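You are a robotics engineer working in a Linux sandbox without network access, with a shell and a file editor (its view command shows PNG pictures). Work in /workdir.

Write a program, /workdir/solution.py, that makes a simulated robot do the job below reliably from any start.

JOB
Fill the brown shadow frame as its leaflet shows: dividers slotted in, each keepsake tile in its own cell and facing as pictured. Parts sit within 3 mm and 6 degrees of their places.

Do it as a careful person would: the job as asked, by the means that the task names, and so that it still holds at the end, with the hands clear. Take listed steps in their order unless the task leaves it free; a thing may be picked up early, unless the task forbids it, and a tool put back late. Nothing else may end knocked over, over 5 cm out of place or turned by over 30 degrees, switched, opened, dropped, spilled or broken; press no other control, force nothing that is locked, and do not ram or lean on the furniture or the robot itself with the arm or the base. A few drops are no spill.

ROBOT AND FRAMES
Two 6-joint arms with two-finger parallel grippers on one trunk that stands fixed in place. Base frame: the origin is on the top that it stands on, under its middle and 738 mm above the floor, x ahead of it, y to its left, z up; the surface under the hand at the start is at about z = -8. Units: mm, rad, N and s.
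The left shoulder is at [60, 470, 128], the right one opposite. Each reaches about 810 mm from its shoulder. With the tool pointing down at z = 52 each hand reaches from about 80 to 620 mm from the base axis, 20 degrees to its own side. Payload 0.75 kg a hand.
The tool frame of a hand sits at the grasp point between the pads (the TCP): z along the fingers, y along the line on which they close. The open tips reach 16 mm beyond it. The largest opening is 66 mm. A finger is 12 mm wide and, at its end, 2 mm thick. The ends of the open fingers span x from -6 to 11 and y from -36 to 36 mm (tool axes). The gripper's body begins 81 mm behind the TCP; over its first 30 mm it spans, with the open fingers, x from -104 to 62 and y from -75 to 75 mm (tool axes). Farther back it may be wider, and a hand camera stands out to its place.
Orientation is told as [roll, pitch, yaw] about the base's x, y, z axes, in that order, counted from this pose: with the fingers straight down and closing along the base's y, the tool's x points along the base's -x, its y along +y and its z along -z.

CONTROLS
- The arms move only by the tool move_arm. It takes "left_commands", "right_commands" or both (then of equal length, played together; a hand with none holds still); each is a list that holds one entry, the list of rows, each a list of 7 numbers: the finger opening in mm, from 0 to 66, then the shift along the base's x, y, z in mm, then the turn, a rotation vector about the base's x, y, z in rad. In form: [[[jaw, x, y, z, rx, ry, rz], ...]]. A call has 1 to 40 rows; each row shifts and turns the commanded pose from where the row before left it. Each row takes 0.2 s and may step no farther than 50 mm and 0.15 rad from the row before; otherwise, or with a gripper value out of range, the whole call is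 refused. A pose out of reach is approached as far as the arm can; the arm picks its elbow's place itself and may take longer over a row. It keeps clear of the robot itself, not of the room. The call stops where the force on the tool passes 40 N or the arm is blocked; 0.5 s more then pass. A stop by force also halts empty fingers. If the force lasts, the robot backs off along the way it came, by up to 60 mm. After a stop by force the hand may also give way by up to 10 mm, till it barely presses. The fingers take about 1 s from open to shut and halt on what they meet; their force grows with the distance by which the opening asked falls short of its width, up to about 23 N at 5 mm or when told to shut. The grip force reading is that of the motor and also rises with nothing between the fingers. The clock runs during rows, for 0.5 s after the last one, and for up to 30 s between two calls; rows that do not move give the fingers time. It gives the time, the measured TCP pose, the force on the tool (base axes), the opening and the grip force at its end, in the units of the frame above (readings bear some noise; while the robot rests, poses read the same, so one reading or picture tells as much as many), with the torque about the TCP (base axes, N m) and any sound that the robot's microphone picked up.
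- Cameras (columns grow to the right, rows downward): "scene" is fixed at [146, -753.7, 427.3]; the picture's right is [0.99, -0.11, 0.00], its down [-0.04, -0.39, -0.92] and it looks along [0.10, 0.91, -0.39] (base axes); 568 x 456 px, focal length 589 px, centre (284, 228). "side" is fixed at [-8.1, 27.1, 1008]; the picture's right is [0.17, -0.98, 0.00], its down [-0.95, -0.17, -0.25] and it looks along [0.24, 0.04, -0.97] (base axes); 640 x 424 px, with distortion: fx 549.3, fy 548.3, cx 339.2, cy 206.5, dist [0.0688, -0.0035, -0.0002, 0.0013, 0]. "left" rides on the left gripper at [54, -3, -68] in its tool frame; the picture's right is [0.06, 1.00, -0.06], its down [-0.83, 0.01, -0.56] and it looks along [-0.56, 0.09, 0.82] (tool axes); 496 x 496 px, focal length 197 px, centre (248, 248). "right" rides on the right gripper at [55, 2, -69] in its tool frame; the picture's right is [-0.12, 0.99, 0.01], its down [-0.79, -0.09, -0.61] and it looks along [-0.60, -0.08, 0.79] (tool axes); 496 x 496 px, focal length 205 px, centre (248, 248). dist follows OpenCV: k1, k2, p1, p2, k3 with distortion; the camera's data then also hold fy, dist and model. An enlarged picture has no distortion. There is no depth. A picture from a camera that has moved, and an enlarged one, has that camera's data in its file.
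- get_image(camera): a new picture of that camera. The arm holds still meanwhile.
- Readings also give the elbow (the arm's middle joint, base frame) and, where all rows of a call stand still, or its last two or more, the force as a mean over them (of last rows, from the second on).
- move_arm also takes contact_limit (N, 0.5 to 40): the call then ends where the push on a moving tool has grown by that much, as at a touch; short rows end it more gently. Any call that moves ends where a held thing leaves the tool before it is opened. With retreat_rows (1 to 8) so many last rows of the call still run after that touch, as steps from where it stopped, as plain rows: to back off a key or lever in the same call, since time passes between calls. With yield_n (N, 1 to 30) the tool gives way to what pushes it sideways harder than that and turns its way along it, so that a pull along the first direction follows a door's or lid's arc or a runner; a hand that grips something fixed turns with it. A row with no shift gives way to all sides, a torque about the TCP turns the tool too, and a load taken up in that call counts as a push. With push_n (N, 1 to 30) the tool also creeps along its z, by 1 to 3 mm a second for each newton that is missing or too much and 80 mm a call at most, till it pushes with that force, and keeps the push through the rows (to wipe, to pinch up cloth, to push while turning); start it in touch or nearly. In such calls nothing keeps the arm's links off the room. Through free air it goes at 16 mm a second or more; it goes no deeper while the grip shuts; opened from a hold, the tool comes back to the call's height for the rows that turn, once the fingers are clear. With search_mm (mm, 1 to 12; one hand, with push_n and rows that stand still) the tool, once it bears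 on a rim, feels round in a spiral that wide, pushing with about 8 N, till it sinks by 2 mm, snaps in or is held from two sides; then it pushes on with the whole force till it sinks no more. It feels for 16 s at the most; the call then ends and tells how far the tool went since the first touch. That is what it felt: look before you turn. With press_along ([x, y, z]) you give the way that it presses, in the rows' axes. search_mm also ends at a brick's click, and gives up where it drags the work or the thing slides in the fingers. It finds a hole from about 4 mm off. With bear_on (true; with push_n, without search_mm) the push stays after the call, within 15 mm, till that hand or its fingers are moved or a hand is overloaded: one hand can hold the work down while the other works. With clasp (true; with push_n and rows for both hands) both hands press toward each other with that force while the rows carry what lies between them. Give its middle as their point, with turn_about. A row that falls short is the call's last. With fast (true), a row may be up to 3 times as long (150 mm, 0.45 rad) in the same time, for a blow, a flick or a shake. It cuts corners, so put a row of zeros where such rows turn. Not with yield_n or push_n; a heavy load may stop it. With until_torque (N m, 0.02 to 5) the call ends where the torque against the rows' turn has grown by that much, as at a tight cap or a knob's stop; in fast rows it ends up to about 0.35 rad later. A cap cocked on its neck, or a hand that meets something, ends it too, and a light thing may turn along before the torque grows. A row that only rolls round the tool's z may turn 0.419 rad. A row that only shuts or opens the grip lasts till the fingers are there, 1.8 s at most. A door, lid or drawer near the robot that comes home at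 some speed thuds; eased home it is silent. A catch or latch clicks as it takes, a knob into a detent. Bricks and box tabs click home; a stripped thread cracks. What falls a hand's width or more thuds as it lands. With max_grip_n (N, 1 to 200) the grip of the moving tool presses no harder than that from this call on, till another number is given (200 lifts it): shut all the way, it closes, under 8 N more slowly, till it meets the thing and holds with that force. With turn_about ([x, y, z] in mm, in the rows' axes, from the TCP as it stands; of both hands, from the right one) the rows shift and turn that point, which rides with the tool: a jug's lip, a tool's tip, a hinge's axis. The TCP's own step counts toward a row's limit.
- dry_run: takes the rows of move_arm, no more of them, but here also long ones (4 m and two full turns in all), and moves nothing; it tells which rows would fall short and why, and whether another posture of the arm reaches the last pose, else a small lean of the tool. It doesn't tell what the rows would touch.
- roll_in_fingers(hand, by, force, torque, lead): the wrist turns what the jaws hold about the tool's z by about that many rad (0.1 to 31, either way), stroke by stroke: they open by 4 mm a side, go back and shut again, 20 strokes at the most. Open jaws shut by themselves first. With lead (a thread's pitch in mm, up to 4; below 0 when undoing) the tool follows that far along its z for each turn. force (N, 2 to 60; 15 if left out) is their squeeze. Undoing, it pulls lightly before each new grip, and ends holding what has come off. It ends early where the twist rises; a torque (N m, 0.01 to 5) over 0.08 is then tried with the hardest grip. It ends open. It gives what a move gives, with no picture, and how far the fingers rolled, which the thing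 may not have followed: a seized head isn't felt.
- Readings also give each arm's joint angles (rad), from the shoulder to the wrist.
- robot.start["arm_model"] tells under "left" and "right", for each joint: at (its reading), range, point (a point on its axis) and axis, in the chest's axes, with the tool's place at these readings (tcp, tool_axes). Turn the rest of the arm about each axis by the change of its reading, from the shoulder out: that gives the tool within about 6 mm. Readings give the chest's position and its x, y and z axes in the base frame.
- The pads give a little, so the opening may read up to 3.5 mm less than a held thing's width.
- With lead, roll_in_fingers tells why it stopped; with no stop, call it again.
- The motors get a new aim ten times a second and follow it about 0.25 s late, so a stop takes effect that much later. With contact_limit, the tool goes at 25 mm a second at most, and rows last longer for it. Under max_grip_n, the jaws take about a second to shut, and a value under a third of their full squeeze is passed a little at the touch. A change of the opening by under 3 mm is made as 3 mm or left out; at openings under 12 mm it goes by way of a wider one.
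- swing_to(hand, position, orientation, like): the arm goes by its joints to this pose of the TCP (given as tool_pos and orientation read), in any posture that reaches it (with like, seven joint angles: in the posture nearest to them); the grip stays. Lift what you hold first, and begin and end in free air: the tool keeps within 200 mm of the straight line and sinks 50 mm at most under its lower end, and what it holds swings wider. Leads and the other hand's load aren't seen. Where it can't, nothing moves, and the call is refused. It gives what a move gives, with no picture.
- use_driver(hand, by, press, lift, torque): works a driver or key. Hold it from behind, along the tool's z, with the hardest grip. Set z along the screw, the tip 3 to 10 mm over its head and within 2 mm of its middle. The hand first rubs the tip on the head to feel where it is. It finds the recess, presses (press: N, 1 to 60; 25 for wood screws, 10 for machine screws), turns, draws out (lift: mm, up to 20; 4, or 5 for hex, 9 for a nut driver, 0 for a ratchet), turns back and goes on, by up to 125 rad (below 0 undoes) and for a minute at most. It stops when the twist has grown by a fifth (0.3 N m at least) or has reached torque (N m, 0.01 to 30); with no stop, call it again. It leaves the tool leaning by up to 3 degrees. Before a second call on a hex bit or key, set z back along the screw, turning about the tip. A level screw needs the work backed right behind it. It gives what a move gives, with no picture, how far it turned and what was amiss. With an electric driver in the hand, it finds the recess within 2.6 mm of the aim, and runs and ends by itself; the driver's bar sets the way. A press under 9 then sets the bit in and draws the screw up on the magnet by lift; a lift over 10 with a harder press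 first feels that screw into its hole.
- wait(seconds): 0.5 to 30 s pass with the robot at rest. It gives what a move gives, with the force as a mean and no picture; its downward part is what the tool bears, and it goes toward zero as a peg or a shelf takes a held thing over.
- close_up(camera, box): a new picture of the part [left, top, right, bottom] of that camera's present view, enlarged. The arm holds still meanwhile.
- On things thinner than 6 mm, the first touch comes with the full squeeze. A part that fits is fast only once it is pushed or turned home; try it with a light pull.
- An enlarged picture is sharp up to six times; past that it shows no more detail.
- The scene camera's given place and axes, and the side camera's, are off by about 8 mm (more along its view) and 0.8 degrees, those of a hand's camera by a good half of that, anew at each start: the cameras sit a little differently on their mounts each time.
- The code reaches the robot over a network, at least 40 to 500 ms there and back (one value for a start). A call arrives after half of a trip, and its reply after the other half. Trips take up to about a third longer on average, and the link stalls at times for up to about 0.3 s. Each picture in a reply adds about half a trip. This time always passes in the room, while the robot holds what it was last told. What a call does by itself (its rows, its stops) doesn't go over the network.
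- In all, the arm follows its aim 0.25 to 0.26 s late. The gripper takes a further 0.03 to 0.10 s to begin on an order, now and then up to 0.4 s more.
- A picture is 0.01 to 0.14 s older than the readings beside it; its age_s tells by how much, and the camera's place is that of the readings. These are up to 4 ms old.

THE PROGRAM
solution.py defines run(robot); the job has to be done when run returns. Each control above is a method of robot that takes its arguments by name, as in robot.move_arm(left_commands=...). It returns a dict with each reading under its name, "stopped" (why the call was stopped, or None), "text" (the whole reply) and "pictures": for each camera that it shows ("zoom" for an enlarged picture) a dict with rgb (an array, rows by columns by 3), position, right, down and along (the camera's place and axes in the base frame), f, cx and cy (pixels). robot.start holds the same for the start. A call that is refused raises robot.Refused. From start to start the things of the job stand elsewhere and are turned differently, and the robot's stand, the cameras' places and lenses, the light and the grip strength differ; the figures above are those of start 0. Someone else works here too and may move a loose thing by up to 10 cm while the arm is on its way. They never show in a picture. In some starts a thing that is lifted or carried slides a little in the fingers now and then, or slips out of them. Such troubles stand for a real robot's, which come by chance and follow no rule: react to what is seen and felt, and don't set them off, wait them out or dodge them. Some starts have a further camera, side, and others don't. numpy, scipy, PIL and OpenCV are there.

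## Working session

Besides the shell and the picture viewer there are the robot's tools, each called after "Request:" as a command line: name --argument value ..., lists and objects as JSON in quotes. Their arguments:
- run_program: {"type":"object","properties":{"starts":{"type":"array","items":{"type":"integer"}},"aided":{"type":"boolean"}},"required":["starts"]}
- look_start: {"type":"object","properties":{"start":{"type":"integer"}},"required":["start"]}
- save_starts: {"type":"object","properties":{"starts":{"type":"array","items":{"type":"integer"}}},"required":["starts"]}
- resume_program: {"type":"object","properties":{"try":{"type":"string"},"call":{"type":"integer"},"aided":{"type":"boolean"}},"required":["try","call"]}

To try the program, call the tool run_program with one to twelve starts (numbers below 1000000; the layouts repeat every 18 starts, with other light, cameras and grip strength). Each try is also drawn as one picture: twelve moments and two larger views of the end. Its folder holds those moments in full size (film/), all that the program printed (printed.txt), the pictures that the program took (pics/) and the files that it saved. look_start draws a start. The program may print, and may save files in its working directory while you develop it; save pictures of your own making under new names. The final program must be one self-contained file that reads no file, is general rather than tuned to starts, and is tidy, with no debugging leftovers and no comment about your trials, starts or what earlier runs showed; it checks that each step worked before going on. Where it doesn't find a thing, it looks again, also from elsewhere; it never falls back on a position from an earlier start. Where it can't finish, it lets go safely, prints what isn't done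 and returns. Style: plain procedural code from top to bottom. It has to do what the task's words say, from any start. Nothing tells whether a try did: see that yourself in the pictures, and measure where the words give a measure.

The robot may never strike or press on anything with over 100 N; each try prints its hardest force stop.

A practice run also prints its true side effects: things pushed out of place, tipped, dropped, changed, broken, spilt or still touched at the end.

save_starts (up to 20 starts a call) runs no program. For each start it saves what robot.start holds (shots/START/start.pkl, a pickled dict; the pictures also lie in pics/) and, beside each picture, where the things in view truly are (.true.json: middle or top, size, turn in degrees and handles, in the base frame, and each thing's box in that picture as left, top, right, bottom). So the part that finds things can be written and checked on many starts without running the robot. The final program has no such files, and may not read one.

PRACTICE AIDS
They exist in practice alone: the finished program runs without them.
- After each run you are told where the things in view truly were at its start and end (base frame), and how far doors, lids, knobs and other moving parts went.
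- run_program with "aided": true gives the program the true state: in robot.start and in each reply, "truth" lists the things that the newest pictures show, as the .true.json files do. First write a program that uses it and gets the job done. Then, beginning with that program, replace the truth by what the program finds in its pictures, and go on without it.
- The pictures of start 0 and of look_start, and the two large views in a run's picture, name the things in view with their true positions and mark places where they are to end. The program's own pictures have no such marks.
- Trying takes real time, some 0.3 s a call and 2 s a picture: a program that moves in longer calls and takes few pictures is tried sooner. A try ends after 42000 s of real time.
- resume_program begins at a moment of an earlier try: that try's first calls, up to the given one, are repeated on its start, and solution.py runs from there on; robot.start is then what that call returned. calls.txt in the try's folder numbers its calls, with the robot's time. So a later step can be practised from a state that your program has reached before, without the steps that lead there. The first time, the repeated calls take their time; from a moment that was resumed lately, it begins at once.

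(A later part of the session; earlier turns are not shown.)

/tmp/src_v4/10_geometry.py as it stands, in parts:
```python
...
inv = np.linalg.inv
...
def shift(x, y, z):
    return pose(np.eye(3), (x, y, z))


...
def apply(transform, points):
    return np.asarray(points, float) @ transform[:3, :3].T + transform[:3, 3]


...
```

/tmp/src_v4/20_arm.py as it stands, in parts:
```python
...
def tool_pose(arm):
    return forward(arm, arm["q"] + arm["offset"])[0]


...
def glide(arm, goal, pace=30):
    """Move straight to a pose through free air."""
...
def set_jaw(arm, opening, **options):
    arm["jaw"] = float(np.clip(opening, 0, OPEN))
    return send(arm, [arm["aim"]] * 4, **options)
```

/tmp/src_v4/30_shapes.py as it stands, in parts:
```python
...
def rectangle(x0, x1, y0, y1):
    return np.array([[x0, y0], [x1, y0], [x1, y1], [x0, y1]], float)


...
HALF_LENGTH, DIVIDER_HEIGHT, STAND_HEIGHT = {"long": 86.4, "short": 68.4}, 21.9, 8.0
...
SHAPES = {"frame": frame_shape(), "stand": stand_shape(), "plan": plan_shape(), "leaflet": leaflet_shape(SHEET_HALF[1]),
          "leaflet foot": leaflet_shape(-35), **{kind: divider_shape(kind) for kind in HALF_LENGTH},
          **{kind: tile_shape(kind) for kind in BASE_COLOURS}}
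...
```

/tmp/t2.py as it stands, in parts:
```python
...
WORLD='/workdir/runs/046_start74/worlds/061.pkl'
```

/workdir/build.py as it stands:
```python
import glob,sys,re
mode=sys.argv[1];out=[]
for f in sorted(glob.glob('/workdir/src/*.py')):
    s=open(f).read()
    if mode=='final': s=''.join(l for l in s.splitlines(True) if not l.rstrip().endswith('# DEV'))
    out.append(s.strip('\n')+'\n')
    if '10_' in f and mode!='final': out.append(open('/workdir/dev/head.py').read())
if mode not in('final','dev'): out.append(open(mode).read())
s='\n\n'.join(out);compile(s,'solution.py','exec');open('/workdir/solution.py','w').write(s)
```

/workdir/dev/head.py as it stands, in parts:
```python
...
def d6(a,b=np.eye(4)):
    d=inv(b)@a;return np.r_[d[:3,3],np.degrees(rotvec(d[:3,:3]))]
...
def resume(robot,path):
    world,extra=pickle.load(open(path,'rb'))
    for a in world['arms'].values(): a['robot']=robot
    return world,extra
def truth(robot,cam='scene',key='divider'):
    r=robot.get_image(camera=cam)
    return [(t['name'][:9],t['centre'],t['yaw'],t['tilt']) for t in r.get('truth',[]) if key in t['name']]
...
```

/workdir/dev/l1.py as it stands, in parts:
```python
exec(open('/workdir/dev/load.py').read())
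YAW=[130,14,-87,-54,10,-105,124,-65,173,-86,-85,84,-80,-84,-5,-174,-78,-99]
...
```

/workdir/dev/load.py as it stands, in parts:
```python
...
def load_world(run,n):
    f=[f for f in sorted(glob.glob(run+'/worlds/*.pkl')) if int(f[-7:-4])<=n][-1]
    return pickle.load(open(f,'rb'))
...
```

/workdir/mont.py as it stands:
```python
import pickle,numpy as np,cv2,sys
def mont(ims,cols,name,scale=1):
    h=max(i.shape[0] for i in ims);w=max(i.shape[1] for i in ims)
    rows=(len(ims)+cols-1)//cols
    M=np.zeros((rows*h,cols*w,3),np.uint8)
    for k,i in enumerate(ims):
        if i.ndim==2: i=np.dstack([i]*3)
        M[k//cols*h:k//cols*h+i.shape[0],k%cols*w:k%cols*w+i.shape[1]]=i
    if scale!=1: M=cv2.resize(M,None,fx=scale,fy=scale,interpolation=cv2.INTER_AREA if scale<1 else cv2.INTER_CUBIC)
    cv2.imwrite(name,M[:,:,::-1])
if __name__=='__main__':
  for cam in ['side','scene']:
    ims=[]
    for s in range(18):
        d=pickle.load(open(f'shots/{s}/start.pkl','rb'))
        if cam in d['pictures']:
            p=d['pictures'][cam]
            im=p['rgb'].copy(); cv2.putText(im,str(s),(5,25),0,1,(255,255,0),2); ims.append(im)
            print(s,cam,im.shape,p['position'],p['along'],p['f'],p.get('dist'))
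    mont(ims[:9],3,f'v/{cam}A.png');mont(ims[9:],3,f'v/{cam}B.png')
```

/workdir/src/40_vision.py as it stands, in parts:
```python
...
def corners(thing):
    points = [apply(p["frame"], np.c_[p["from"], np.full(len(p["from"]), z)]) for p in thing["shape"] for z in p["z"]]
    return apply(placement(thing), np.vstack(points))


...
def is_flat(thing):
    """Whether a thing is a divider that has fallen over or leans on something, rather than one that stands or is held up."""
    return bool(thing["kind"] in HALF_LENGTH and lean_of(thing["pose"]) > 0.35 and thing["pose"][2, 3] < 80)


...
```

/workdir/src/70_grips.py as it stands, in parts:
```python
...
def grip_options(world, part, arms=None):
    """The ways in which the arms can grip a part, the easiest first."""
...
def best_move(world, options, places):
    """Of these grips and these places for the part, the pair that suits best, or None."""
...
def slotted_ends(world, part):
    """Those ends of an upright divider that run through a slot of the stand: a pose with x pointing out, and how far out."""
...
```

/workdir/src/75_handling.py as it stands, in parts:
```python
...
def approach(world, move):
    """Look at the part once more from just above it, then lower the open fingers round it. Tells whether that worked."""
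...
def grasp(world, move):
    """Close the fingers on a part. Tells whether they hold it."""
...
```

```bash
cd /workdir && cat dev/t_go.py dev/t_w5.py; cat dev/sub.py; grep -n -A40 "pick" runs/045_start62/log.txt | grep -v "frame \|sight\|sink" | cut -c1-150 | head -30; grep -n "stays\|STOP\|relocate\|== pick\|shut" runs/044_start62/log.txt | cut -c1-130 | head -50
```

```text
def run(robot):
    world,(kind,seats,parts)=resume(robot,WORLD)
    world['tried']=[]
    for p in parts: p['sure']=False
    print(put_in(world,kind,seats));summary()
def TR(arm):
    T=truth(arm['robot']);st=[t for t in T if t[0][0]=='d']
    if not st: return '?'
    st=st[0];S=inv(shift(*st[1])@spin(0,0,np.radians(st[2])))
    return f"{st[1][:2]} {st[2]} "+' '.join(f"{t[0][0]}{apply(S,t[1])[0]:.0f}"+('F' if t[3]>20 else '') for t in T if t is not st)
def log(*a):
    a=[np.round(x,1) if isinstance(x,np.ndarray) else x for x in a]
    if a[0].startswith(('  stroke end','  eased','  up','== pick','STOP')): print(*a)
def run(robot):
    world,(kind,seats,parts)=resume(robot,WORLD)
    world['tried']=[]
    for k in range(ROUNDS):
        jammed=[p for p in parts if is_jammed(world,p)]
        print([[round(e[1],1) for e in slotted_ends(world,p)] for p in parts],len(jammed))
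        if not jammed: break
        loosen(world,min([s for p in jammed for s in plan_strokes(world,p)],key=lambda s:s['cost']))
        parts=find_dividers(world,kind)
def sub(f,a,b):
    f='/workdir/src/'+[x for x in __import__('os').listdir('/workdir/src') if x.startswith(str(f))][0] if isinstance(f,int) else f
    s=open(f).read();assert s.count(a)==1,(f,a,s.count(a));open(f,'w').write(s.replace(a,b,1))
def between(f,a,b,new):
    f='/workdir/src/'+[x for x in __import__('os').listdir('/workdir/src') if x.startswith(str(f))][0]
    s=open(f).read();i=s.index(a);j=s.index(b,i) if b else len(s);open(f,'w').write(s[:i]+new+s[j:])
4:== pick short left 1.0 [-36.94  11.72  11.71  -0.   122.79 131.62]
5-hover 4 0.96 174 [ 0.71  0.42  0.94 -0.92  0.23  0.4 ]
6-  pressing [-0.2  1.6  9.8] [0.67 0.08 1.48]
7-  pressing [ 0.6 -0.7 -0.2] [-0.17  0.33  1.49]
8-shut 21.1 21.9 [ 0.39 -0.09 -1.5   0.    0.    0.  ]
9-STOP stopped in row 7 (left hand): the held thing left the tool; the commanded pose is now the measured one []
10-set down False [321.4  229.88  38.06]
11-relocate stand 5 0.7573577761650085 0.9675925925925926 [-3.42 -3.22 -0.03  0.03  0.02  0.42]
12-  divider short True 39 0.89 411 [332.27 228.06   5.38]
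13:== pick short left 1.7 [ 22.57  11.94  11.49  -0.   124.06 130.42]
14-hover 8 0.91 185 [ 0.8   1.24  0.64 -0.04  0.17  0.06]
15-  pressing [-0.1  0.3  2.9] [-0.27 -0.36  1.15]
16-  pressing [ 0.5 -0.2  6.6] [-0.25 -0.33  1.15]
17-shut 21.0 21.9 [-0.32 -0.3  -1.13 -0.   -0.   -0.  ]
18-STOP stopped in row 8 (left hand): the held thing left the tool; the commanded pose is now the measured one []
19-set down False [319.52 227.58  34.24]
20-relocate stand 9 0.7760677337646484 0.9438202247191011 [-0.21  0.86  0.18 -0.08  0.02  0.58]
21-  divider short True 37 0.84 397 [330.86 229.69   6.07]
22:== pick short left 2.1 [ -43.91  -11.95   10.31    0.   -130.34  124.14]
23-hover 12 0.71 168 [-0.43 -0.9  -0.76 -0.05 -0.13  0.03]
24-  pressing [0.6 0.6 4.6] [0.38 0.25 1.05]
25-  pressing [-0.8  1.1  2.1] [0.06 0.52 1.05]
26-shut 21.0 21.9 [ 0.47  0.14 -1.04  0.   -0.   -0.  ]
27-  stays? stand 0.97 0.99
28-    hold 14 [0.46 0.59] 92 [-1.03 -2.09 -0.04 -7.36  0.48 -0.78]
29-  offered 15 0.59 302 [ 2.2  -1.25  1.82 -9.11 -0.34  2.  ]
30-hover 16 0.67 58 [-0.16 -2.64  0.48  0.67  0.22  0.  ]
31-STOP stopped in row 10 (left hand): the held thing left the tool; the commanded pose is now the measured one []
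32-set down False [221.53   1.36 122.93]
35-seated? short 17 [0.09 0.14 0.14 0.21] [-36.15  61.21 120.67 -48.25  35.31 -74.99]
24:relocate stand 29 0.782486617565155 0.9174107142857143 [-5.84 -5.23 -0.48 -0.03  0.04  1.14]
30:== pick stroke left 0.3 [38.21  9.3   1.  ] 9
47:relocate stand 33 0.7595866322517395 0.9198218262806236 [ 2.06 -1.15 -0.03 -0.04  0.   -3.54]
52:== pick long left 0.3 [ -3.7    0.    24.79   0.     0.   180.  ]
54:shut 2.2 3.0 [ 0.18 -0.78  0.31  0.01  0.01 -0.  ]
55:  stand stays? 0.93 0.97
71:== pick stroke left 0.3 [42.97  9.3   1.  ] 8
87:relocate stand 46 0.739023745059967 0.911504424778761 [ 3.35  1.27  0.08  0.03 -0.06 -1.64]
91:== pick long left 0.3 [ -3.7    0.    24.79   0.     0.   180.  ]
93:shut 2.2 3.0 [-0.04 -0.58 -0.32  0.01 -0.   -0.  ]
94:  stand stays? 0.92 0.98
110:== pick short left 0.1 [ -3.7    0.    24.79   0.     0.   180.  ]
112:shut 2.2 3.0 [-0.03  0.8  -0.54 -0.    0.    0.  ]
113:  stand stays? 0.92 0.89
130:== pick short left 1.0 [-36.94  12.2   11.23  -0.   125.51 129.02]
134:shut 21.1 21.9 [-1.05 -0.79 -0.59  0.   -0.    0.  ]
138:shut 2.2 3.0 [ 0.16 -0.26  0.67  0.    0.   -0.  ]
140:relocate frame 72 0.5125041604042053 0.45620022753128553 [ 0.31  0.38  0.4   0.08  0.45 -0.11]
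141:relocate frame 73 0.30613791942596436 0.390832328106152 [ 0.4   0.18  0.1   0.15  0.17 -0.09]
142:relocate frame 74 0.5038709044456482 0.2765957446808511 [ -8.14 -19.31   4.05  -0.06   0.36   7.59]
145:== pick short right 0.1 [ 3.7   0.   24.79  0.    0.    0.  ]
147:shut 2.2 3.0 [-0.53  1.03 -0.97 -0.    0.   -0.  ]
149:relocate frame 82 0.493452250957489 0.4470588235294118 [ 0.13  0.43  0.09  0.09  0.24 -0.18]
150:relocate frame 83 0.3126477897167206 0.37897310513447435 [ 0.29  0.01  0.57  0.14  0.29 -0.06]
151:relocate frame 84 0.4899985194206238 0.423728813559322 [ 0.27  0.19 -0.27  0.14  0.9  -0.2 ]
154:== pick short left 0.6 [ -3.7    0.    24.79   0.     0.   180.  ]
156:shut 2.2 3.0 [-0.77  0.1  -1.22 -0.   -0.   -0.  ]
158:relocate frame 92 0.4907689094543457 0.46096256684491976 [ 0.13  0.92  1.24  0.08  0.28 -0.18]
159:relocate frame 93 0.4811328649520874 0.40540540540540543 [ 0.64  0.57 -0.03 -0.03  0.24  0.03]
160:relocate frame 94 0.4255351424217224 0.4936034115138593 [-0.06  1.06  1.88  0.07  0.91 -0.17]
163:== pick short left 2.0 [ -3.7    0.    24.79   0.     0.   180.  ]
165:shut 2.2 3.0 [-0.23 -0.51  0.27  0.    0.   -0.01]
167:relocate frame 102 0.49615705013275146 0.44384449244060475 [ 0.03  0.97  1.71  0.16  0.4  -0.15]
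168:relocate frame 103 0.4760585129261017 0.40210843373493976 [ 0.82  0.87 -0.56  0.04  0.1  -0.01]
169:relocate frame 104 0.42747601866722107 0.48136315228966986 [-0.22  1.05  1.61  0.07  0.88 -0.18]
172:== pick short right 2.5 [ 3.7   0.   24.79  0.    0.    0.  ]
174:shut 2.2 3.0 [-0.73 -0.16 -1.17  0.   -0.01 -0.  ]
176:relocate frame 112 0.5106745958328247 0.4665911664779162 [ 0.08  0.31  0.29  0.08  0.37 -0.11]
177:relocate frame 113 0.303515762090683 0.45633187772925765 [-0.05  0.01  1.6   0.14  1.23  0.02]
178:relocate frame 114 0.4975542426109314 0.42242503259452413 [ 0.02 -0.03 -0.64  0.18  1.18 -0.17]
181:== pick short right 3.8 [10.67  0.   24.79  0.    0.    0.  ]
183:shut 2.2 3.0 [-0.08  1.08 -0.31 -0.    0.   -0.  ]
185:relocate frame 122 0.49785780906677246 0.4598623853211009 [ 0.42  0.28  0.24  0.04  0.25 -0.15]
186:relocate frame 123 0.3033319413661957 0.46221248630887185 [ 0.07 -0.17  1.78  0.06  1.38  0.03]
187:relocate frame 124 0.5015557408332825 0.2683578104138852 [ -8.22 -18.92   4.69  -0.29   0.25   7.74]
190:== pick short right 1.8 [-50.44 -12.35  11.07  89.19   0.     0.  ]
194:shut 21.2 21.8 [ 0.99 -0.31 -0.94 -0.    0.   -0.  ]
198:shut 2.2 3.0 [-0.29  0.33  0.91  0.    0.   -0.  ]
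200:relocate frame 135 0.4959601163864136 0.4624463519313305 [ 0.05  0.86  1.36  0.16  0.31 -0.14]
201:relocate frame 136 0.4854763448238373 0.4199395770392749 [ 0.65  1.08 -0.49  0.03  0.11 -0.04]
```

```bash
cd /workdir && cat src/65_finding.py
```

```text
# ---------------------------------------------------------------- finding the things

ON_TABLE = (4, 4, 1.5, 0.006, 0.006, 0.06)
CELL = np.array([57.1, 45.1])
TABLE_PLACES = grid(np.linspace(50, 490, 4), np.linspace(-370, 370, 6))
TWELVE_TURNS = np.arange(12) * np.pi / 12
SURVEY = [(270, 190, 420, 200), (200, 190, 260, 270), (140, 190, 90, 200), (190, 150, 230, 0)]
USUAL_POSTURES = [(STAND_HEIGHT, False), (0, False), (0, True)]
ALL_POSTURES = USUAL_POSTURES + [(STAND_HEIGHT, True), (16, True), (RIM, True)]


def others_of(world, thing):
    return [other for other in [world["frame"], world["stand"]] + world["loose"] if other and other is not thing]


def lies_over(point, thing, margin):
    """Whether a point lies over the frame or the stand, or within a margin round it."""
    half = corners(dict(thing, pose=np.eye(4))).max(0)
    return bool(np.all(np.abs(apply(inv(thing["pose"]), point))[:2] < half[:2] + margin))


def square_round(point, half):
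    return point + half * grid((-1, 1), (-1, 1), (0,))


def survey(world):
    """Pictures of the whole table from both hands, from other places each time."""
    views, change = [], world["surveys"] % 3
    world["surveys"] += 1
    for arm, (x, y, target_x, target_y) in itertools.product(world["arms"].values(), SURVEY):
        eye = np.array([x + 8 * change, (y - 45 * change) * arm["side"], 370 - 15 * change])
        goal = facing(arm, eye, (target_x, target_y * arm["side"], 0), 0, 130 * (target_x < x))
        if park(world, arm["other"]) and travel(world, arm, goal):
            views.append(look(arm))
    return views


def find_frame(world):
    """Find the frame and calibrate the arms on it. Gives the survey's views as calibrated, or None."""
    views = survey(world)
    for guess in spot(views, make_thing("frame", shift(0, 0, world["table"]), 1.0), TABLE_PLACES, TWELVE_TURNS, 7):
        view = visit(world, square_round(guess["pose"][:3, 3], 150), (-30, 0, 340))
        found = view and locate([view], guess, [], np.repeat((20, 0.08), 3), 60, 0.25)
        log("frame", guess["likeness"], found and found["score"])  # DEV
        if found and found["score"] > 0.7 and found["count"] > 300:
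            world["frame"] = calibrate(world, dict(guess, pose=levelled(world, found["pose"])))
            break
    if not world["frame"]:
        return None
    world["table"], world["scale"] = world["frame"]["pose"][2, 3], world["frame"]["scale"]
    for view in views:
        arm = world["arms"][view["arm"]]
        view["pose"] = forward(arm, view["q"] + arm["offset"])[0] @ arm["mount"]
    return views


def levelled(world, where):
    return shift(*where[:2, 3], world["table"]) @ spin(0, 0, yaw_of(where))


def relocate(world, thing, arms=None):
    """Measure the frame or the stand anew; it may have been pushed aside."""
    for offset in ((-20, 0, 330), (-70, 70, 330), (-70, -70, 330)):
        view = visit(world, square_round(thing["pose"][:3, 3], 190), offset, arms=arms)
        guess = dict(thing, pose=levelled(world, thing["pose"]))
        for guess in distinct(scan(view, guess, [], 120, np.linspace(-0.9, 0.9, 15), 5), 3) if view else []:
            found = locate([view], guess, [], ON_TABLE, 10, 0.1)
            log("relocate", thing["kind"], view["n"], guess["likeness"], found["score"], d6(found["pose"], thing["pose"]))  # DEV
            if found["score"] > 0.5 and found["count"] > 150:
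                thing["pose"] = found["pose"]
                return True
    return False


def find_stand(world, views):
    stand = make_thing("stand", shift(0, 0, world["table"]), world["scale"])
    return next((guess for guess in spot(views, stand, TABLE_PLACES, TWELVE_TURNS, 7) if relocate(world, guess)), None)


def find_leaflet(world, views):
    foot = make_thing("leaflet foot", shift(0, 0, world["table"]), 1.0)
    guesses = spot(views, foot, grid((330, 470), np.linspace(-220, 370, 5)), np.linspace(-2.3, -0.8, 16), 7)
    fits = [locate(views, make_thing("leaflet", guess["pose"], 1.0), [], (15, 15, 2, 0.01, 0.01, 0.1), 45, 0.1) for guess in guesses]
    log("leaflet", [round(found["score"], 2) for found in fits])  # DEV
    return max((found for found in fits if found["score"] > 0.25), key=lambda found: found["score"], default=None)


def tile_top(kind):
    """A grid of points on a tile as seen from straight above, and their colours."""
    eye = np.array([0, 0, 1e5])
    ways = unit(grid(np.arange(-24, 24.1, 0.5), np.arange(-18, 18.1, 0.5), (0,)) - eye)
    depth, colour = cast([make_thing(kind, np.eye(4), 1.0)], eye, ways)
    return (eye + ways * depth[:, None]).reshape(97, 73, 3), colour.reshape(97, 73, 3)


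def same_way(first, second, points):
    """Above 0 where the keepsake faces the same way in two pictures of a tile's top, below 0 where it is turned round."""
    keepsake = np.maximum(points, points[::-1, ::-1])[..., 2] > BASE_HEIGHT + 1
    inner = cv2.erode(keepsake.astype(np.uint8), np.ones((7, 7))) > 0
    a, b = (cv2.GaussianBlur(tones(picture) - tones(picture[::-1, ::-1]), (0, 0), 2) for picture in (first, second))
    return float(unit(a[inner].ravel()) @ unit(b[inner].ravel()))


def read_plan(view, plan):
    """Each tile's place in the frame and its picture, in the leaflet's order: row by row from the top."""
    def drawn(points):
        return sample(view["image"], pixels(view, apply(placement(plan), points * (1, 1, 0))))

    paper = np.median(drawn(grid(range(-80, 81, 8), (-82, 82), (0,))[None])[0], axis=0)
    seats = [shift(*(CELL * (i, j)), FLOOR) for j in (1, 0, -1) for i in (1, 0, -1)]
    costs, readings = np.zeros((len(seats), len(BASE_COLOURS))), {}
    for (row, seat), (column, kind) in itertools.product(enumerate(seats), enumerate(BASE_COLOURS)):
        points, colours = tile_top(kind)
        seat = seat @ HALF_TURN if same_way(drawn(apply(seat, points)), colours, points) < -0.1 else seat
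        picture = drawn(apply(seat, points)) * PAPER / paper
        costs[row, column] = norm(tones(picture) - tones(colours), axis=2).mean()
        readings[row, column] = kind, dict(seat=seat, picture=picture)
    chosen = linear_sum_assignment(costs)
    log("plan", costs[chosen], *[f"{readings[k][0]}{k[0]}/{yaw_of(readings[k][1]['seat']):.0f}" for k in zip(*chosen)])  # DEV
    return dict(readings[key] for key in zip(*chosen)) if costs[chosen].max() < 0.45 else None


def read_leaflet(world):
    """Look closely at the leaflet's picture from above and read it. None if it can't be made out."""
    leaflet = world["leaflet"]["pose"]
    plan = make_thing("plan", leaflet @ PLAN, PLAN_SCALE)
    paper = [backdrop(plan["pose"] @ shift(0, 0, -80), PAPER)]
    for offset in ((0, -200, 220), (70, -220, 170)):
        view = visit(world, corners(plan), leaflet[:3, :3] @ offset, 22)
        found = view and locate([view], plan, paper, (15, 15, 15, 0.1, 0.1, 0.1), 25, 0.06, plan["pose"])
        reading = found and found["score"] > 0.65 and read_plan(view, found)
        if reading:
            return reading
    return None


def spot_tile(world, views, kind):
    return spot(views, make_thing(kind, shift(0, 0, world["table"]), world["scale"]), TABLE_PLACES, TWELVE_TURNS, 2.5)


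def fit_tile(world, view, guess):
    """The tile near a guess in a close view: on the table, or level or askew on the frame or the stand."""
    fixed, place = [world["frame"], world["stand"]], guess["pose"][:3, 3]
    fits, rests = [], (0, 12, RIM) if any(lies_over(place, thing, 25) for thing in fixed) else (0,)
    for rest in rests:
        tile = dict(guess, pose=shift(*place[:2], world["table"] + rest))
        leans = [(0, 0), (0.4, 0), (-0.4, 0), (0, 0.35), (0, -0.35)] if rest == 12 else [(0, 0)]
        for tile, lean in itertools.product(distinct(scan(view, tile, [], 35, np.arange(36) * np.pi / 18, 1.5), 1), leans):
            tile = dict(tile, pose=tile["pose"] @ shift(0, 0, 18) @ spin(*lean, 0) @ shift(0, 0, -18))
            fits.append(locate([view], tile, [], (8, 8, 10, 0.2, 0.2, 0.1) if rest else ON_TABLE, 5, 0.15))
        if fits and fits[0]["score"] > 0.7:
            break
    return max(fits, key=lambda found: found["score"], default=None)


def likeliest_kind(view, tile):
    found = [scan(view, make_thing(kind, tile["pose"], tile["scale"]), [], 5, (0, np.pi), 1.5) for kind in BASE_COLOURS]
    return max(sum(found, []), key=lambda thing: thing["likeness"], default=tile)["kind"]


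def inspect_tile(world, guess):
    """The tile as measured from close by, facing as the leaflet's picture of it does. None if it isn't there."""
    points, drawn = tile_top(guess["kind"])[0], world["plan"][guess["kind"]]["picture"]
    best, surest = None, -1
    for offset in ((-50, 0, 255), (-40, 110, 240), (-40, -110, 240)):
        view = visit(world, square_round(middle_of(guess), 42), offset)
        tile = view and fit_tile(world, view, guess)
        log("tile", guess["kind"], view and view["n"], tile and (round(tile["score"], 2), tile["count"], d6(tile["pose"])))  # DEV
        if not tile or tile["score"] < 0.5 or tile["count"] < 80 or likeliest_kind(view, tile) != guess["kind"]:
            break
        ways = [tile, locate([view], dict(tile, pose=tile["pose"] @ HALF_TURN), [], ON_TABLE, 3, 0.05)]
        tops = [sample(view["image"], pixels(view, apply(placement(way), points))) for way in ways]
        merits = [3 * way["score"] + same_way(top, drawn, points) for way, top in zip(ways, tops)]
        log("  facing", np.array(merits))  # DEV
        if np.ptp(merits) > surest:
            guess = best = ways[int(np.argmax(merits))]
            surest = np.ptp(merits)
        if surest > 0.7 or guess["kind"] == "spool":
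            break
    return best


def find_tile(world, kind):
    """Look for a tile where it was last seen, then all over the table."""
    guesses = [thing for thing in world["loose"] if thing["kind"] == kind]
    world["loose"] = [thing for thing in world["loose"] if thing["kind"] != kind]
    for again in range(3):
        for guess in spot_tile(world, survey(world), kind) if again else guesses:
            tile = inspect_tile(world, make_thing(kind, guess["pose"], world["scale"]))
            if tile:
                world["loose"].append(tile)
                return [tile]
    return []


def dividers_in(world, views, place, postures):
    """The loose dividers that two views show round a place. A posture is a height to rest on, and whether flat or not."""
    scale, frame, stand, found = world["scale"], world["frame"], world["stand"], []
    seen = [divider for rest, flat in postures
            for divider in distinct(stripes(views, np.r_[place[:2], world["table"] + rest * scale], flat, scale), 6)]
    for divider in sorted(seen, key=lambda divider: -divider["likeness"]):
        starts = [divider["pose"]] + [divider["pose"] @ shift(0, 0, DIVIDER_HEIGHT * scale) @ spin(np.pi, 0, 0)] * is_flat(divider)
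        middle, lifted = middle_of(divider), divider["pose"][2, 3] > world["table"] + 4
        if is_flat(divider):
            borne = lifted == any(lies_over(middle, thing, 40 * lifted) for thing in (stand, frame))
        else:
            borne = lifted == lies_over(middle, stand, 1) and not lies_over(middle, frame, 3)
        if not borne or any(same_place(divider, other) for other in found):
            continue
        axes = shift(*middle_of(divider)) @ spin(0, 0, yaw_of(divider["pose"]))
        doubt = (4, 4, 3, 0.04, 0.04 if is_flat(divider) else 0.01, 0.05)
        if is_flat(divider) and lifted:
            starts = [axes @ spin(roll, 0, 0) @ inv(axes) @ start for start in starts for roll in (0, -0.35, 0.35)]
            doubt = (4, 4, 5, 0.15, 0.08, 0.05)
        best = max((locate(views, dict(divider, pose=start), [stand, frame] + found, doubt, (8, 2), 0.01, axes) for start in starts),
                   key=lambda fitted: fitted["score"] ** 3 * fitted["count"])
        log("  divider", best["kind"], is_flat(best), round(best["likeness"]), round(best["score"], 2), best["count"], middle_of(best))  # DEV
        if best["score"] > (0.72 if is_flat(best) else 0.55) and best["count"] > 150:
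            found.append(best)
    return found


def find_dividers(world, kind):
    """The loose dividers of a kind. It looks where one was let go or lost; while none is known, at the stand and elsewhere."""
    def known(sure):
        return [thing for thing in world["loose"] if thing["kind"] == kind and thing["sure"] == sure]

    lost = [middle_of(thing)[:2] for thing in known(False)]
    if lost:
        relocate(world, world["stand"])
    places = lost + [world["stand"]["pose"][:2, 3], world["frame"]["pose"][:2, 3]] + list(grid((200, 50, 350), (340, 170, 0, -200)))
    for number, place in enumerate(places):
        if number >= len(lost) and known(True):
            break
        area = square_round(np.r_[place, world["table"] + 15], 135)
        views = [visit(world, area, offset, 0) for offset in ((-70, -25, 300), (70, 25, 300))]
        if all(views):
            found = dividers_in(world, views, place, ALL_POSTURES if lost or number else USUAL_POSTURES)
            elsewhere = [thing for thing in world["loose"] if thing["kind"] in BASE_COLOURS or (
                norm(middle_of(thing)[:2] - place) > 90 and not any(same_place(thing, other) for other in found))]
            world["loose"] = elsewhere + [dict(divider, sure=True) for divider in found]
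    return known(True)
```

```bash
cd /workdir && cat > dev/t_p1.py <<'EOF'
def TR(arm):
    T=truth(arm['robot'],'left')
    return [(t[0][:2],t[1],t[2],t[3]) for t in T if t[1][1]>150 and t[0][0]!='s']
def log(*a):
    a=[np.round(x,1) if isinstance(x,np.ndarray) else x for x in a]
    if a[0].startswith(('shut','== pick','STOP','hover')): print(*a)
def run(robot):
    world,(kind,seats,parts)=resume(robot,'/workdir/runs/048_start72/worlds/044.pkl')
    world['tried']=[]
    move=grip_options(world,parts[0])[0];arm=move['arm']
    print(d6(move['grip']),TR(arm))
    grasp(world,move);print(TR(arm),arm['force'])
    t0=tool_pose(arm)
    for z in (3,6,10,16,24,32):
        glide(arm,shift(0,0,z)@t0,3);print(z,d6(tool_pose(arm),t0).round(1),arm['opening'],TR(arm))
EOF
python3 build.py dev/t_p1.py
```

```text
(no output)
```

Request:
resume_program --try "048_start72" --call 165 --aided true

```text
start 72: the program ran to its end; ended at 330 s after 24 calls; force stops 0; side effects: tray long1 is still touched; picture: runs/049_start72/film.png
truly, at the start (base frame, mm): shadow frame middle [232.0, -112.0, 6.0], turned 130.0 degrees; long divider middle [255.0, 340.0, 11.0], turned -110.0 degrees; short divider middle [314.0, 314.0, 11.0], turned 73.0 degrees; long divider middle [295.0, 317.0, 11.0], turned -114.0 degrees; short divider middle [353.0, 302.0, 11.0], turned 73.0 degrees; toy truck tile middle [160.0, 180.0, 10.0], turned 142.0 degrees; thread spool tile middle [314.0, 130.0, 13.0], turned 77.0 degrees; heart tile middle [429.0, -220.0, 9.0], turned -64.0 degrees; star tile middle [345.0, 40.0, 9.0], turned 77.0 degrees; photo block tile middle [304.0, -237.0, 9.0], turned 66.0 degrees; divider stand middle [295.0, 320.0, 0.0],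 turned -107.0 degrees; frame leaflet middle [553.0, 166.0, 120.0], turned -75.0 degrees; yellow album page middle [441.0, -435.0, 11.0], turned -75.0 degrees; title cover middle [355.0, -459.0, 10.0], turned -75.0 degrees
truly, at the end (base frame, mm): shadow frame middle [231.0, -112.0, 6.0], turned 129.0 degrees; long divider middle [249.0, -97.0, 8.0], turned -51.0 degrees; short divider middle [310.0, 315.0, 24.0], turned 72.0 degrees; long divider middle [290.0, 316.0, 17.0], turned -108.0 degrees; short divider middle [349.0, 303.0, 24.0], turned 72.0 degrees; toy truck tile middle [160.0, 180.0, 10.0], turned 142.0 degrees; thread spool tile middle [314.0, 130.0, 13.0], turned 77.0 degrees; heart tile middle [429.0, -220.0, 9.0], turned -64.0 degrees; star tile middle [345.0, 40.0, 9.0], turned 77.0 degrees; photo block tile middle [304.0, -237.0, 9.0], turned 66.0 degrees; divider stand middle [291.0, 319.0, 13.0], turned -108.0 degrees; frame leaflet middle [553.0, 166.0, 120.0], turned -75.0 degrees; title cover middle [355.0, -459.0, 10.0], turned -75.0 degrees; pink album page middle [269.0, -482.0, 11.0], turned -75.0 degrees; yellow album page middle [441.0, -435.0, 11.0], turned -75.0 degrees; page rest middle [373.0, -526.0, 0.0], turned -75.0 degrees
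[-83.58 -12.33  10.83 -89.11   0.     0.  ] [('lo', [292.0, 317.0, 2.0], -108.0, 89), ('di', [293.0, 320.0, 0.0], -108.0, 0)]
hover 1 0.94 95 [-0.1 -0.8  0.2  0.   0.   0.1]
shut 21.3 22.1 [ 0.7 -1.6  1.1  0.   0.  -0. ]
[('lo', [291.0, 317.0, 2.0], -108.0, 89), ('di', [292.0, 321.0, 0.0], -108.0, 0)] [ 0.1 -0.2  0.6]
3 [ 1.  -0.7 -3.8 -0.   0.1 -0. ] 21.3 [('lo', [291.0, 319.0, 4.0], -108.0, 90), ('di', [292.0, 322.0, 2.0], -108.0, 1)]
6 [ 0.5 -0.2 -5.7  0.2  0.1  0. ] 21.3 [('lo', [291.0, 318.0, 5.0], -108.0, 90), ('di', [292.0, 321.0, 3.0], -108.0, 2)]
10 [ 1.1 -0.2 -9.8  0.1  0.2 -0.1] 21.3 [('lo', [291.0, 318.0, 7.0], -108.0, 90), ('di', [292.0, 322.0, 5.0], -108.0, 4)]
16 [  0.9   0.8 -16.2  -0.2   0.1  -0.1] 21.3 [('lo', [291.0, 318.0, 10.0], -108.0, 90), ('di', [292.0, 321.0, 8.0], -108.0, 6)]
24 [  0.2  -0.8 -24.    0.   -0.1   0.2] 21.3 [('lo', [290.0, 317.0, 14.0], -108.0, 90), ('di', [291.0, 320.0, 11.0], -108.0, 9)]
32 [  0.5   0.4 -31.7   0.    0.1   0. ] 21.3 [('lo', [290.0, 316.0, 17.0], -108.0, 90), ('di', [291.0, 319.0, 13.0], -108.0, 11)]
```

```bash
cd /workdir && cat > dev/t_p2.py <<'EOF'
def TR(arm):
    T=truth(arm['robot'],'scene')
    return [(t[0][:2],t[1],t[2],t[3]) for t in T if t[1][1]>150]
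def log(*a):
    a=[np.round(x,1) if isinstance(x,np.ndarray) else x for x in a]
    if a[0].startswith(('shut','== pick','STOP','hover')): print(*a)
def run(robot):
    world,(kind,seats,parts)=resume(robot,WORLD)
    world['tried']=[]
    options = [option for part in parts for option in grip_options(world, part)]
    move = best_move(world, options, [world["frame"]["pose"] @ seat for seat in seats]);arm=move['arm']
    print(d6(move['grip']),TR(arm))
    approach(world,move);goal=move['part']['pose']@move['grip'];print(d6(tool_pose(arm),goal),TR(arm),arm['force'])
    if SLOW:
        t=robot.wait(seconds=.5)['time']
        set_jaw(arm,0,max_grip_n=SLOW);print('slow',robot.wait(seconds=.5)['time']-t,arm['opening'],d6(tool_pose(arm),goal),TR(arm))
    t=robot.wait(seconds=.5)['time']
    set_jaw(arm,0,max_grip_n=200);print('full',robot.wait(seconds=.5)['time']-t,arm['opening'],d6(tool_pose(arm),goal),TR(arm))
    t0=tool_pose(arm)
    glide(arm,shift(0,0,32)@t0,10);print(d6(tool_pose(arm),t0).round(1),arm['opening'],TR(arm))
EOF
(cat dev/t_p2.py; echo "WORLD='/workdir/runs/048_start72/worlds/031.pkl';SLOW=0") > /tmp/t2.py; python3 build.py /tmp/t2.py
```

```text
(no output)
```

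Request:
resume_program --try "048_start72" --call 103 --aided true

```text
start 72: the program ran to its end; ended at 194 s after 15 calls; force stops 0; side effects: tray long0 is still touched; picture: runs/050_start72/film.png
truly, at the start (base frame, mm): shadow frame middle [232.0, -112.0, 6.0], turned 130.0 degrees; long divider middle [255.0, 340.0, 11.0], turned -110.0 degrees; short divider middle [314.0, 314.0, 11.0], turned 73.0 degrees; long divider middle [295.0, 317.0, 11.0], turned -114.0 degrees; short divider middle [353.0, 302.0, 11.0], turned 73.0 degrees; toy truck tile middle [160.0, 180.0, 10.0], turned 142.0 degrees; thread spool tile middle [314.0, 130.0, 13.0], turned 77.0 degrees; heart tile middle [429.0, -220.0, 9.0], turned -64.0 degrees; star tile middle [345.0, 40.0, 9.0], turned 77.0 degrees; photo block tile middle [304.0, -237.0, 9.0], turned 66.0 degrees; divider stand middle [295.0, 320.0, 0.0], turned -107.0 degrees; frame leaflet middle [553.0, 166.0, 120.0], turned -75.0 degrees; yellow album page middle [441.0, -435.0, 11.0], turned -75.0 degrees; title cover middle [355.0, -459.0, 10.0], turned -75.0 degrees
truly, at the end (base frame, mm): shadow frame middle [232.0, -112.0, 6.0], turned 130.0 degrees; long divider middle [252.0, 341.0, 45.0], turned -111.0 degrees; short divider middle [312.0, 314.0, 11.0], turned 72.0 degrees; long divider middle [293.0, 317.0, 11.0], turned -115.0 degrees; short divider middle [350.0, 302.0, 11.0], turned 72.0 degrees; toy truck tile middle [160.0, 180.0, 10.0], turned 142.0 degrees; thread spool tile middle [314.0, 130.0, 13.0], turned 77.0 degrees; heart tile middle [429.0, -220.0, 9.0], turned -64.0 degrees; star tile middle [345.0, 40.0, 9.0], turned 77.0 degrees; photo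 block tile middle [304.0, -237.0, 9.0], turned 66.0 degrees; divider stand middle [293.0, 320.0, 0.0], turned -108.0 degrees; title cover middle [355.0, -459.0, 10.0], turned -75.0 degrees; pink album page middle [269.0, -482.0, 11.0], turned -75.0 degrees; yellow album page middle [441.0, -435.0, 11.0], turned -75.0 degrees; page rest middle [373.0, -526.0, 0.0], turned -75.0 degrees; frame leaflet middle [553.0, 166.0, 120.0], turned -75.0 degrees
[   0.37   -0.     25.45 -178.6     0.     22.44] [('lo', [255.0, 340.0, 11.0], -110.0, 0), ('sh', [314.0, 314.0, 11.0], 73.0, 0), ('lo', [295.0, 317.0, 11.0], -114.0, 0), ('sh', [353.0, 302.0, 11.0], 73.0, 0), ('di', [295.0, 320.0, 0.0], -107.0, 0)]
hover 1 0.7 188 [ 1.4  0.3 -0.2 -0.  -0.1  0. ]
[-1.36 -1.2   0.47  0.25 -0.16  0.33] [('lo', [255.0, 340.0, 11.0], -110.0, 0), ('sh', [314.0, 314.0, 11.0], 73.0, 0), ('lo', [295.0, 317.0, 11.0], -114.0, 0), ('sh', [353.0, 302.0, 11.0], 73.0, 0), ('di', [295.0, 320.0, 0.0], -107.0, 0)] [-0.5 -0.9  0.3]
full 2.799999999999983 2.2 [-1.27 -1.55  0.47  0.39 -0.15  0.44] [('lo', [253.0, 341.0, 12.0], -111.0, 1), ('sh', [313.0, 314.0, 11.0], 73.0, 0), ('lo', [294.0, 317.0, 11.0], -114.0, 0), ('sh', [352.0, 302.0, 11.0], 73.0, 0), ('di', [294.0, 320.0, 0.0], -107.0, 0)]
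[ -8.5  -1.6 -32.4   0.   -0.    0.1] 2.2 [('lo', [252.0, 341.0, 45.0], -111.0, 1), ('sh', [312.0, 314.0, 11.0], 72.0, 0), ('lo', [293.0, 317.0, 11.0], -115.0, 0), ('sh', [350.0, 302.0, 11.0], 72.0, 0), ('di', [293.0, 320.0, 0.0], -108.0, 0)]
```

```bash
cd /workdir && cat > dev/e1.py <<'EOF'
import glob,re,sys
for run in sorted(sum([glob.glob(f'runs/{p}_start*') for p in sys.argv[1:]],[]),key=lambda r:int(r.split('start')[1])%18):
    o=[]
    for l in open(run+'/log.txt'):
        w=l.replace('[',' ').replace(']',' ').split()
        if l.startswith('tile'): break
        if l.startswith('  divider') and float(w[4])>(0.72 if w[2]=='True' else .55): o.append(w[1][0].upper() if w[2]=='False' else w[1][0]+'_')
        elif l.startswith('== pick'): o.append(' | '+w[2][:2]+w[3][0].upper())
        elif l.startswith('hover'): o.append(f'h{w[1]}'+('!' if float(w[2])<.45 else ''))
        elif l.startswith('shut'): o.append(f'({w[4]})' if float(w[2])<4 else '(e)')
        elif l.startswith('relocate stand'): o.append(f' r{abs(complex(float(w[5]),float(w[6]))):.0f}:')
        elif l.startswith('set down'): o.append('v'+w[2][0])
    print(int(run.split('start')[1])%18,run[5:],''.join(o)[:230])
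EOF
python3 dev/e1.py 044 046 048
```

```text
0 044_start54  r2:LLSS | loLh32(-1.21) | loLh43(0.72) | shLh52(0.81)vT r3:S | shRh57(-0.11) | shLh65(-0.93)
0 048_start72  r2:LLSS | loLh32(-1.1) | loLh41! r2:l_SS | loLh45(e)vF r2:l_SS | loLh49(e)vF r2:l_SS | loLh53(e)vF r7:l_SS | loLh57(e)vF r7:l_SS | loLh61(e)vF r7:l_S | loLh65(e)vF r6:l_SS | loLh69(e)vF r9:l_SS | loLh73(e)vF r7:l_SS | loLh77(e)vF
1 044_start55  r4:LLSS | loLh34(-1.3) | loLh45(-0.36) | shLh54(-1.32) | shLh63(-0.65)
1 048_start73  r4:LLSS | loLh32(-0.07) | loLh41(-0.12) | shLh50(-0.2) | shLh59(-0.97)
2 044_start56  r4:LLSS | loLh31(-0.38) | stLh40 r0:LSS | loLh44(-0.26) | shLh53! r2:Ss_ | shLh57(-1.93) | shLh66(e)vT r3:s_ | shLh70(e)h73(-0.08)
2 046_start74  r7:LLSS | loLh31(-0.21) | stLh40 r2:LSS | loLh44(-0.11) | shLh53(-0.91)
2 048_start92  r7:LLSS | loLh31(-0.58) | stLh40 r2:LSS | loLh44(-1.41) | shLh53! r3:Ss_ | shLh57(-0.8) | shLh66(e)vT r2:s_ | shRh70(e)h73(0.27)
3 044_start57  r7:LLSS | loLh31(0.54) | loLh40(-1.14) | shLh49(-0.3) | shLh62(0.62)
3 048_start75  r5:LLSS | loLh31(-0.18) | loLh40(-1.3) | shLh49(-0.91) | shLh62(-0.37)
4 044_start58  r6:LSSl_ | loLh34(0.62) | loLh43(e)h46(0.25) | shLh54(-1.12) | shLh63(-0.42)
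4 048_start76  r4:l_LSS | loLh32(-0.47) | loLh41(e)vF r1:l_ | loLh45(e)h48(-0.6) | shLh56(-0.11) | shLh65(-0.97)
5 044_start59  r7:LLSS | loLh32(-0.9) | stLh41 r3:LS | loLh45(0.54) | shLh54(-0.7) | shLh67(0.41) | shLh80(-0.72)vT r5: | shLh92(0.08)vT r0:S | shLh110! r0:S | shLh124(-0.63)vT r0: | shLh142(2.63)vT r0:
5 046_start77  r1:LLSS | loLh32(-0.81) | stLh43 r4:LS | loLh47(-1.34) | shLh56(-1.22) | shLh65(-0.02)
6 044_start60  r3:LSSl_ | loLh32(0.31) | loLh41(e)h44(-0.93) | shLh58(-1.36) | shLh67(-1.11)
6 046_start78  r4:Ll_SS | loLh32(-0.1) | loLh41(e)vF r0:l_S | loLh45(e)h48!(-0.48) | shLh56(0.11) | shLh65(-1.22)
7 044_start61  r3:LLSS | loLh32(-1.23) | loLh41(0.48) | shLh52(-0.68) | shLh61(-1.54)
7 048_start79  r3:LLSS | loLh32(-0.57) r0:LLS | loLh37(-0.88) | stLh46 r8:LSS | loLh50(-0.71) | shLh63(-1.52) | shLh72(-0.09)
8 044_start62  r8:LLSS | stLh32 r2:LLSS | loLh36(-0.78) | stLh45 r4:LSs_ | loLh49(-0.58) | shLh58(0.8) | shLh67(e)h70(-0.26)vTS | shRh80(1.03)vTS | shLh90(0.1)vTS | shLh100(-0.51)vTS | shRh110(-0.16)vTS | shRh120(1.08)vTs_ | shRh130(e)h133(0.33
8 046_start80  r3:LLSS | stLh32 r3:LLS | loLh36(-0.43) | stLh45 r1:LSS | loLh49(-1.45) | shLh62! r2:Ss_ | shLh66(-1.4) | shLh81(e)vF r4:s_ | shLh85(e)h89(0.16)
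9 044_start63  r3:LLSS | loLh32(-0.57) | loLh41(-0.28) | shLh50(0.16) | shLh61(-0.54)
9 048_start81  r4:LLSS | loLh31(-1.56) | loLh40! r2:l_SS | loLh44(e)vT r0:l_ | loRh48(e)h51(-0.23) | shLh59(-0.5) | shLh68(-1.31)
10 046_start64  r3:LSSS | loLh32(0.06)SSSSSSSSSSSSSSSSSSSSSSSSSSSSSSSSSSSSSSSSSSSSSSSSSSSSSSSSSSSSSSSSSSSSSSSSSSSSSSSSSSSSSSSSSSSSSSSSSSSSSSSSSSSSSS
10 048_start82  r3:LLSS | loLh32(-0.81) | loLh41(-0.38) | shLh50(-0.79) | shLh59(-0.52)
11 046_start65  r3:LLSS | loLh31(-0.65) | loLh40(-1.13) | shLh51(-0.04) | shLh60(-0.04)
11 048_start83  r3:LLSS | loLh31(0.3) | loLh40(-1.02) | shLh51(0.38) | shLh64(1.44)
12 044_start66  r2:LLSS | loLh31(-0.72) | stLh40 r1:LSS | loLh44(0.19) | shLh53(-0.63) | shLh62! r2:s_ | shLh68(e)vT r2:s_ | shRh72(e)vF r0:s_s_ | shRh76(e)h79(-2.1)vF r0:s_ | shLh233(e)h236(0.23)
12 046_start84  r2:LLSS | loLh31(-0.53) | stLh40 r4:LS | loLh44(0.05) | shLh53(-1.7) | shLh62(-0.39)
13 046_start67  r4:LLSS | loLh31(0.44) | loLh48(-0.12) | shLh61(0.4) | shLh70(-0.33)
13 048_start85  r4:LLSS | loLh31(-0.29) | loLh40(-0.99) | shLh51(-1.36) | shLh60(-1.12)
14 044_start68  r1:LLSS | loLh32(0.21) | loLh43(-0.45) | shLh52(-0.82) | shLh61(-1.72)
14 046_start86  r3:LLSS | loLh33(-1.74) | loLh42(-1.49) | shLh51(-0.14) | shLh76(-0.61)
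15 046_start69  r7:LLSS | loLh32(-0.76) | loLh41(0.63) | shLh50(0.1) | shLh59! r1:s_ | shLh63(e)vF r6:s_ | shLh67(e)vT r1:s_ | shLh72(e)h76(-0.05)
15 048_start87  r8:LLSS | loLh32(-0.54) | loLh41(0.03) | shLh50! r2:s_s_ | shLh54(e)vT r2:s_ | shLh58(e)vF r7:s_ | shLh62(e)h65(-0.6) | shLh73(e)vT r1:s_ | shLh78(e)vT r1:s_ | shLh83(e)vT r2:s_ | shLh87(e)vT r2:s_ | shLh92(e)vT r2:s_ | shRh97(e)
16 046_start70  r3:LSSS | loLh31(-1.53)SSL | loLh42(-0.17) | shLh51(-0.49) | shLh72(-0.58)
16 048_start88  r2:LLSS | loLh31(-0.84) | loLh40(-0.05) | shLh49(-1.18) | shLh62(-1.25)
17 046_start71  r5:LLSS | loLh32(-1.24) | loLh41(-0.34) | shLh50(0.28) | shLh59(-0.87)
```

```bash
cd /workdir && python3 build.py dev && cat > dev/e2.py <<'EOF'
exec(open('/workdir/dev/load.py').read())
import glob,os
ims=[];seen=set()
for run in sorted(sum([glob.glob(f'runs/{p}_start*') for p in sys.argv[1:]],[]),key=lambda r:int(r.split('start')[1])%18):
    L=int(run.split('start')[1])%18
    n=int(sorted(os.listdir(run+'/worlds'))[0][:3]);w,_=load_world(run,n)
    S=inv(w['stand']['pose']);o=[]
    im=np.full((250,250,3),255,np.uint8)
    for a,b in zip(SHAPES['stand'][1]['from'],SHAPES['stand'][1]['to']): cv2.line(im,tuple(int(x*16) for x in a*1.2*w['scale']+125),tuple(int(x*16) for x in b*1.2*w['scale']+125),(0,0,0),1,cv2.LINE_AA,4)
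    cv2.rectangle(im,(41,29),(209,221),(150,150,150))
    for p in w['loose']:
        if p['kind'] in HALF_LENGTH:
            k=len(slotted_ends(w,p));o.append(p['kind'][0]+('F' if is_flat(p) else str(k)))
            c=apply(S,corners(p))[:,:2]*1.2+125
            cv2.fillConvexPoly(im,cv2.convexHull((c*16).astype(np.int32)),(0,150,0) if k else (255,0,0),cv2.LINE_AA,4)
    print(L,run[5:],o)
    if L not in seen: seen.add(L);cv2.putText(im,f'{L} {run[14:]}',(2,14),0,.5,(0,0,255));ims.append(im)
mont(ims,6,'v/m.png')
EOF
python3 dev/e2.py 048 046 044
```

```text
0 048_start72 ['l0', 'l0', 's2', 's2']
0 044_start54 ['l0', 'l0', 's2', 's2']
1 048_start73 ['l2', 'l2', 's2', 's0']
1 044_start55 ['l2', 'l2', 's2', 's0']
2 048_start92 ['l0', 'l1', 's2', 's0']
2 046_start74 ['l0', 'l1', 's2', 's0']
2 044_start56 ['l1', 'l0', 's2', 's0']
3 048_start75 ['l0', 'l0', 's2', 's2']
3 044_start57 ['l0', 'l0', 's2', 's2']
4 048_start76 ['lF', 'l0', 's2', 's2']
4 044_start58 ['l0', 's2', 's2', 'lF']
5 046_start77 ['l2', 'l1', 's2', 's2']
5 044_start59 ['l2', 'l1', 's2', 's2']
6 046_start78 ['l0', 'lF', 's0', 's2']
6 044_start60 ['l0', 's0', 's2', 'lF']
7 048_start79 ['l2', 'l0', 's2', 's2']
7 044_start61 ['l2', 'l0', 's2', 's2']
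8 046_start80 ['l1', 'l1', 's2', 's0']
8 044_start62 ['l1', 'l1', 's2', 's0']
9 048_start81 ['l2', 'l0', 's2', 's2']
9 044_start63 ['l0', 'l2', 's2', 's2']
10 048_start82 ['l0', 'l0', 's2', 's2']
10 046_start64 ['l0', 's2', 's2', 's0']
11 048_start83 ['l0', 'l0', 's0', 's0']
11 046_start65 ['l0', 'l0', 's0', 's0']
12 046_start84 ['l2', 'l1', 's0', 's2']
12 044_start66 ['l2', 'l1', 's0', 's2']
13 048_start85 ['l0', 'l0', 's0', 's2']
13 046_start67 ['l0', 'l0', 's0', 's2']
14 046_start86 ['l1', 'l0', 's2', 's2']
14 044_start68 ['l0', 'l1', 's2', 's2']
15 048_start87 ['l2', 'l2', 's0', 's0']
15 046_start69 ['l2', 'l2', 's0', 's0']
16 048_start88 ['l0', 'l0', 's2', 's0']
16 046_start70 ['l0', 's0', 's2', 's0']
17 046_start71 ['l0', 'l0', 's2', 's2']
```

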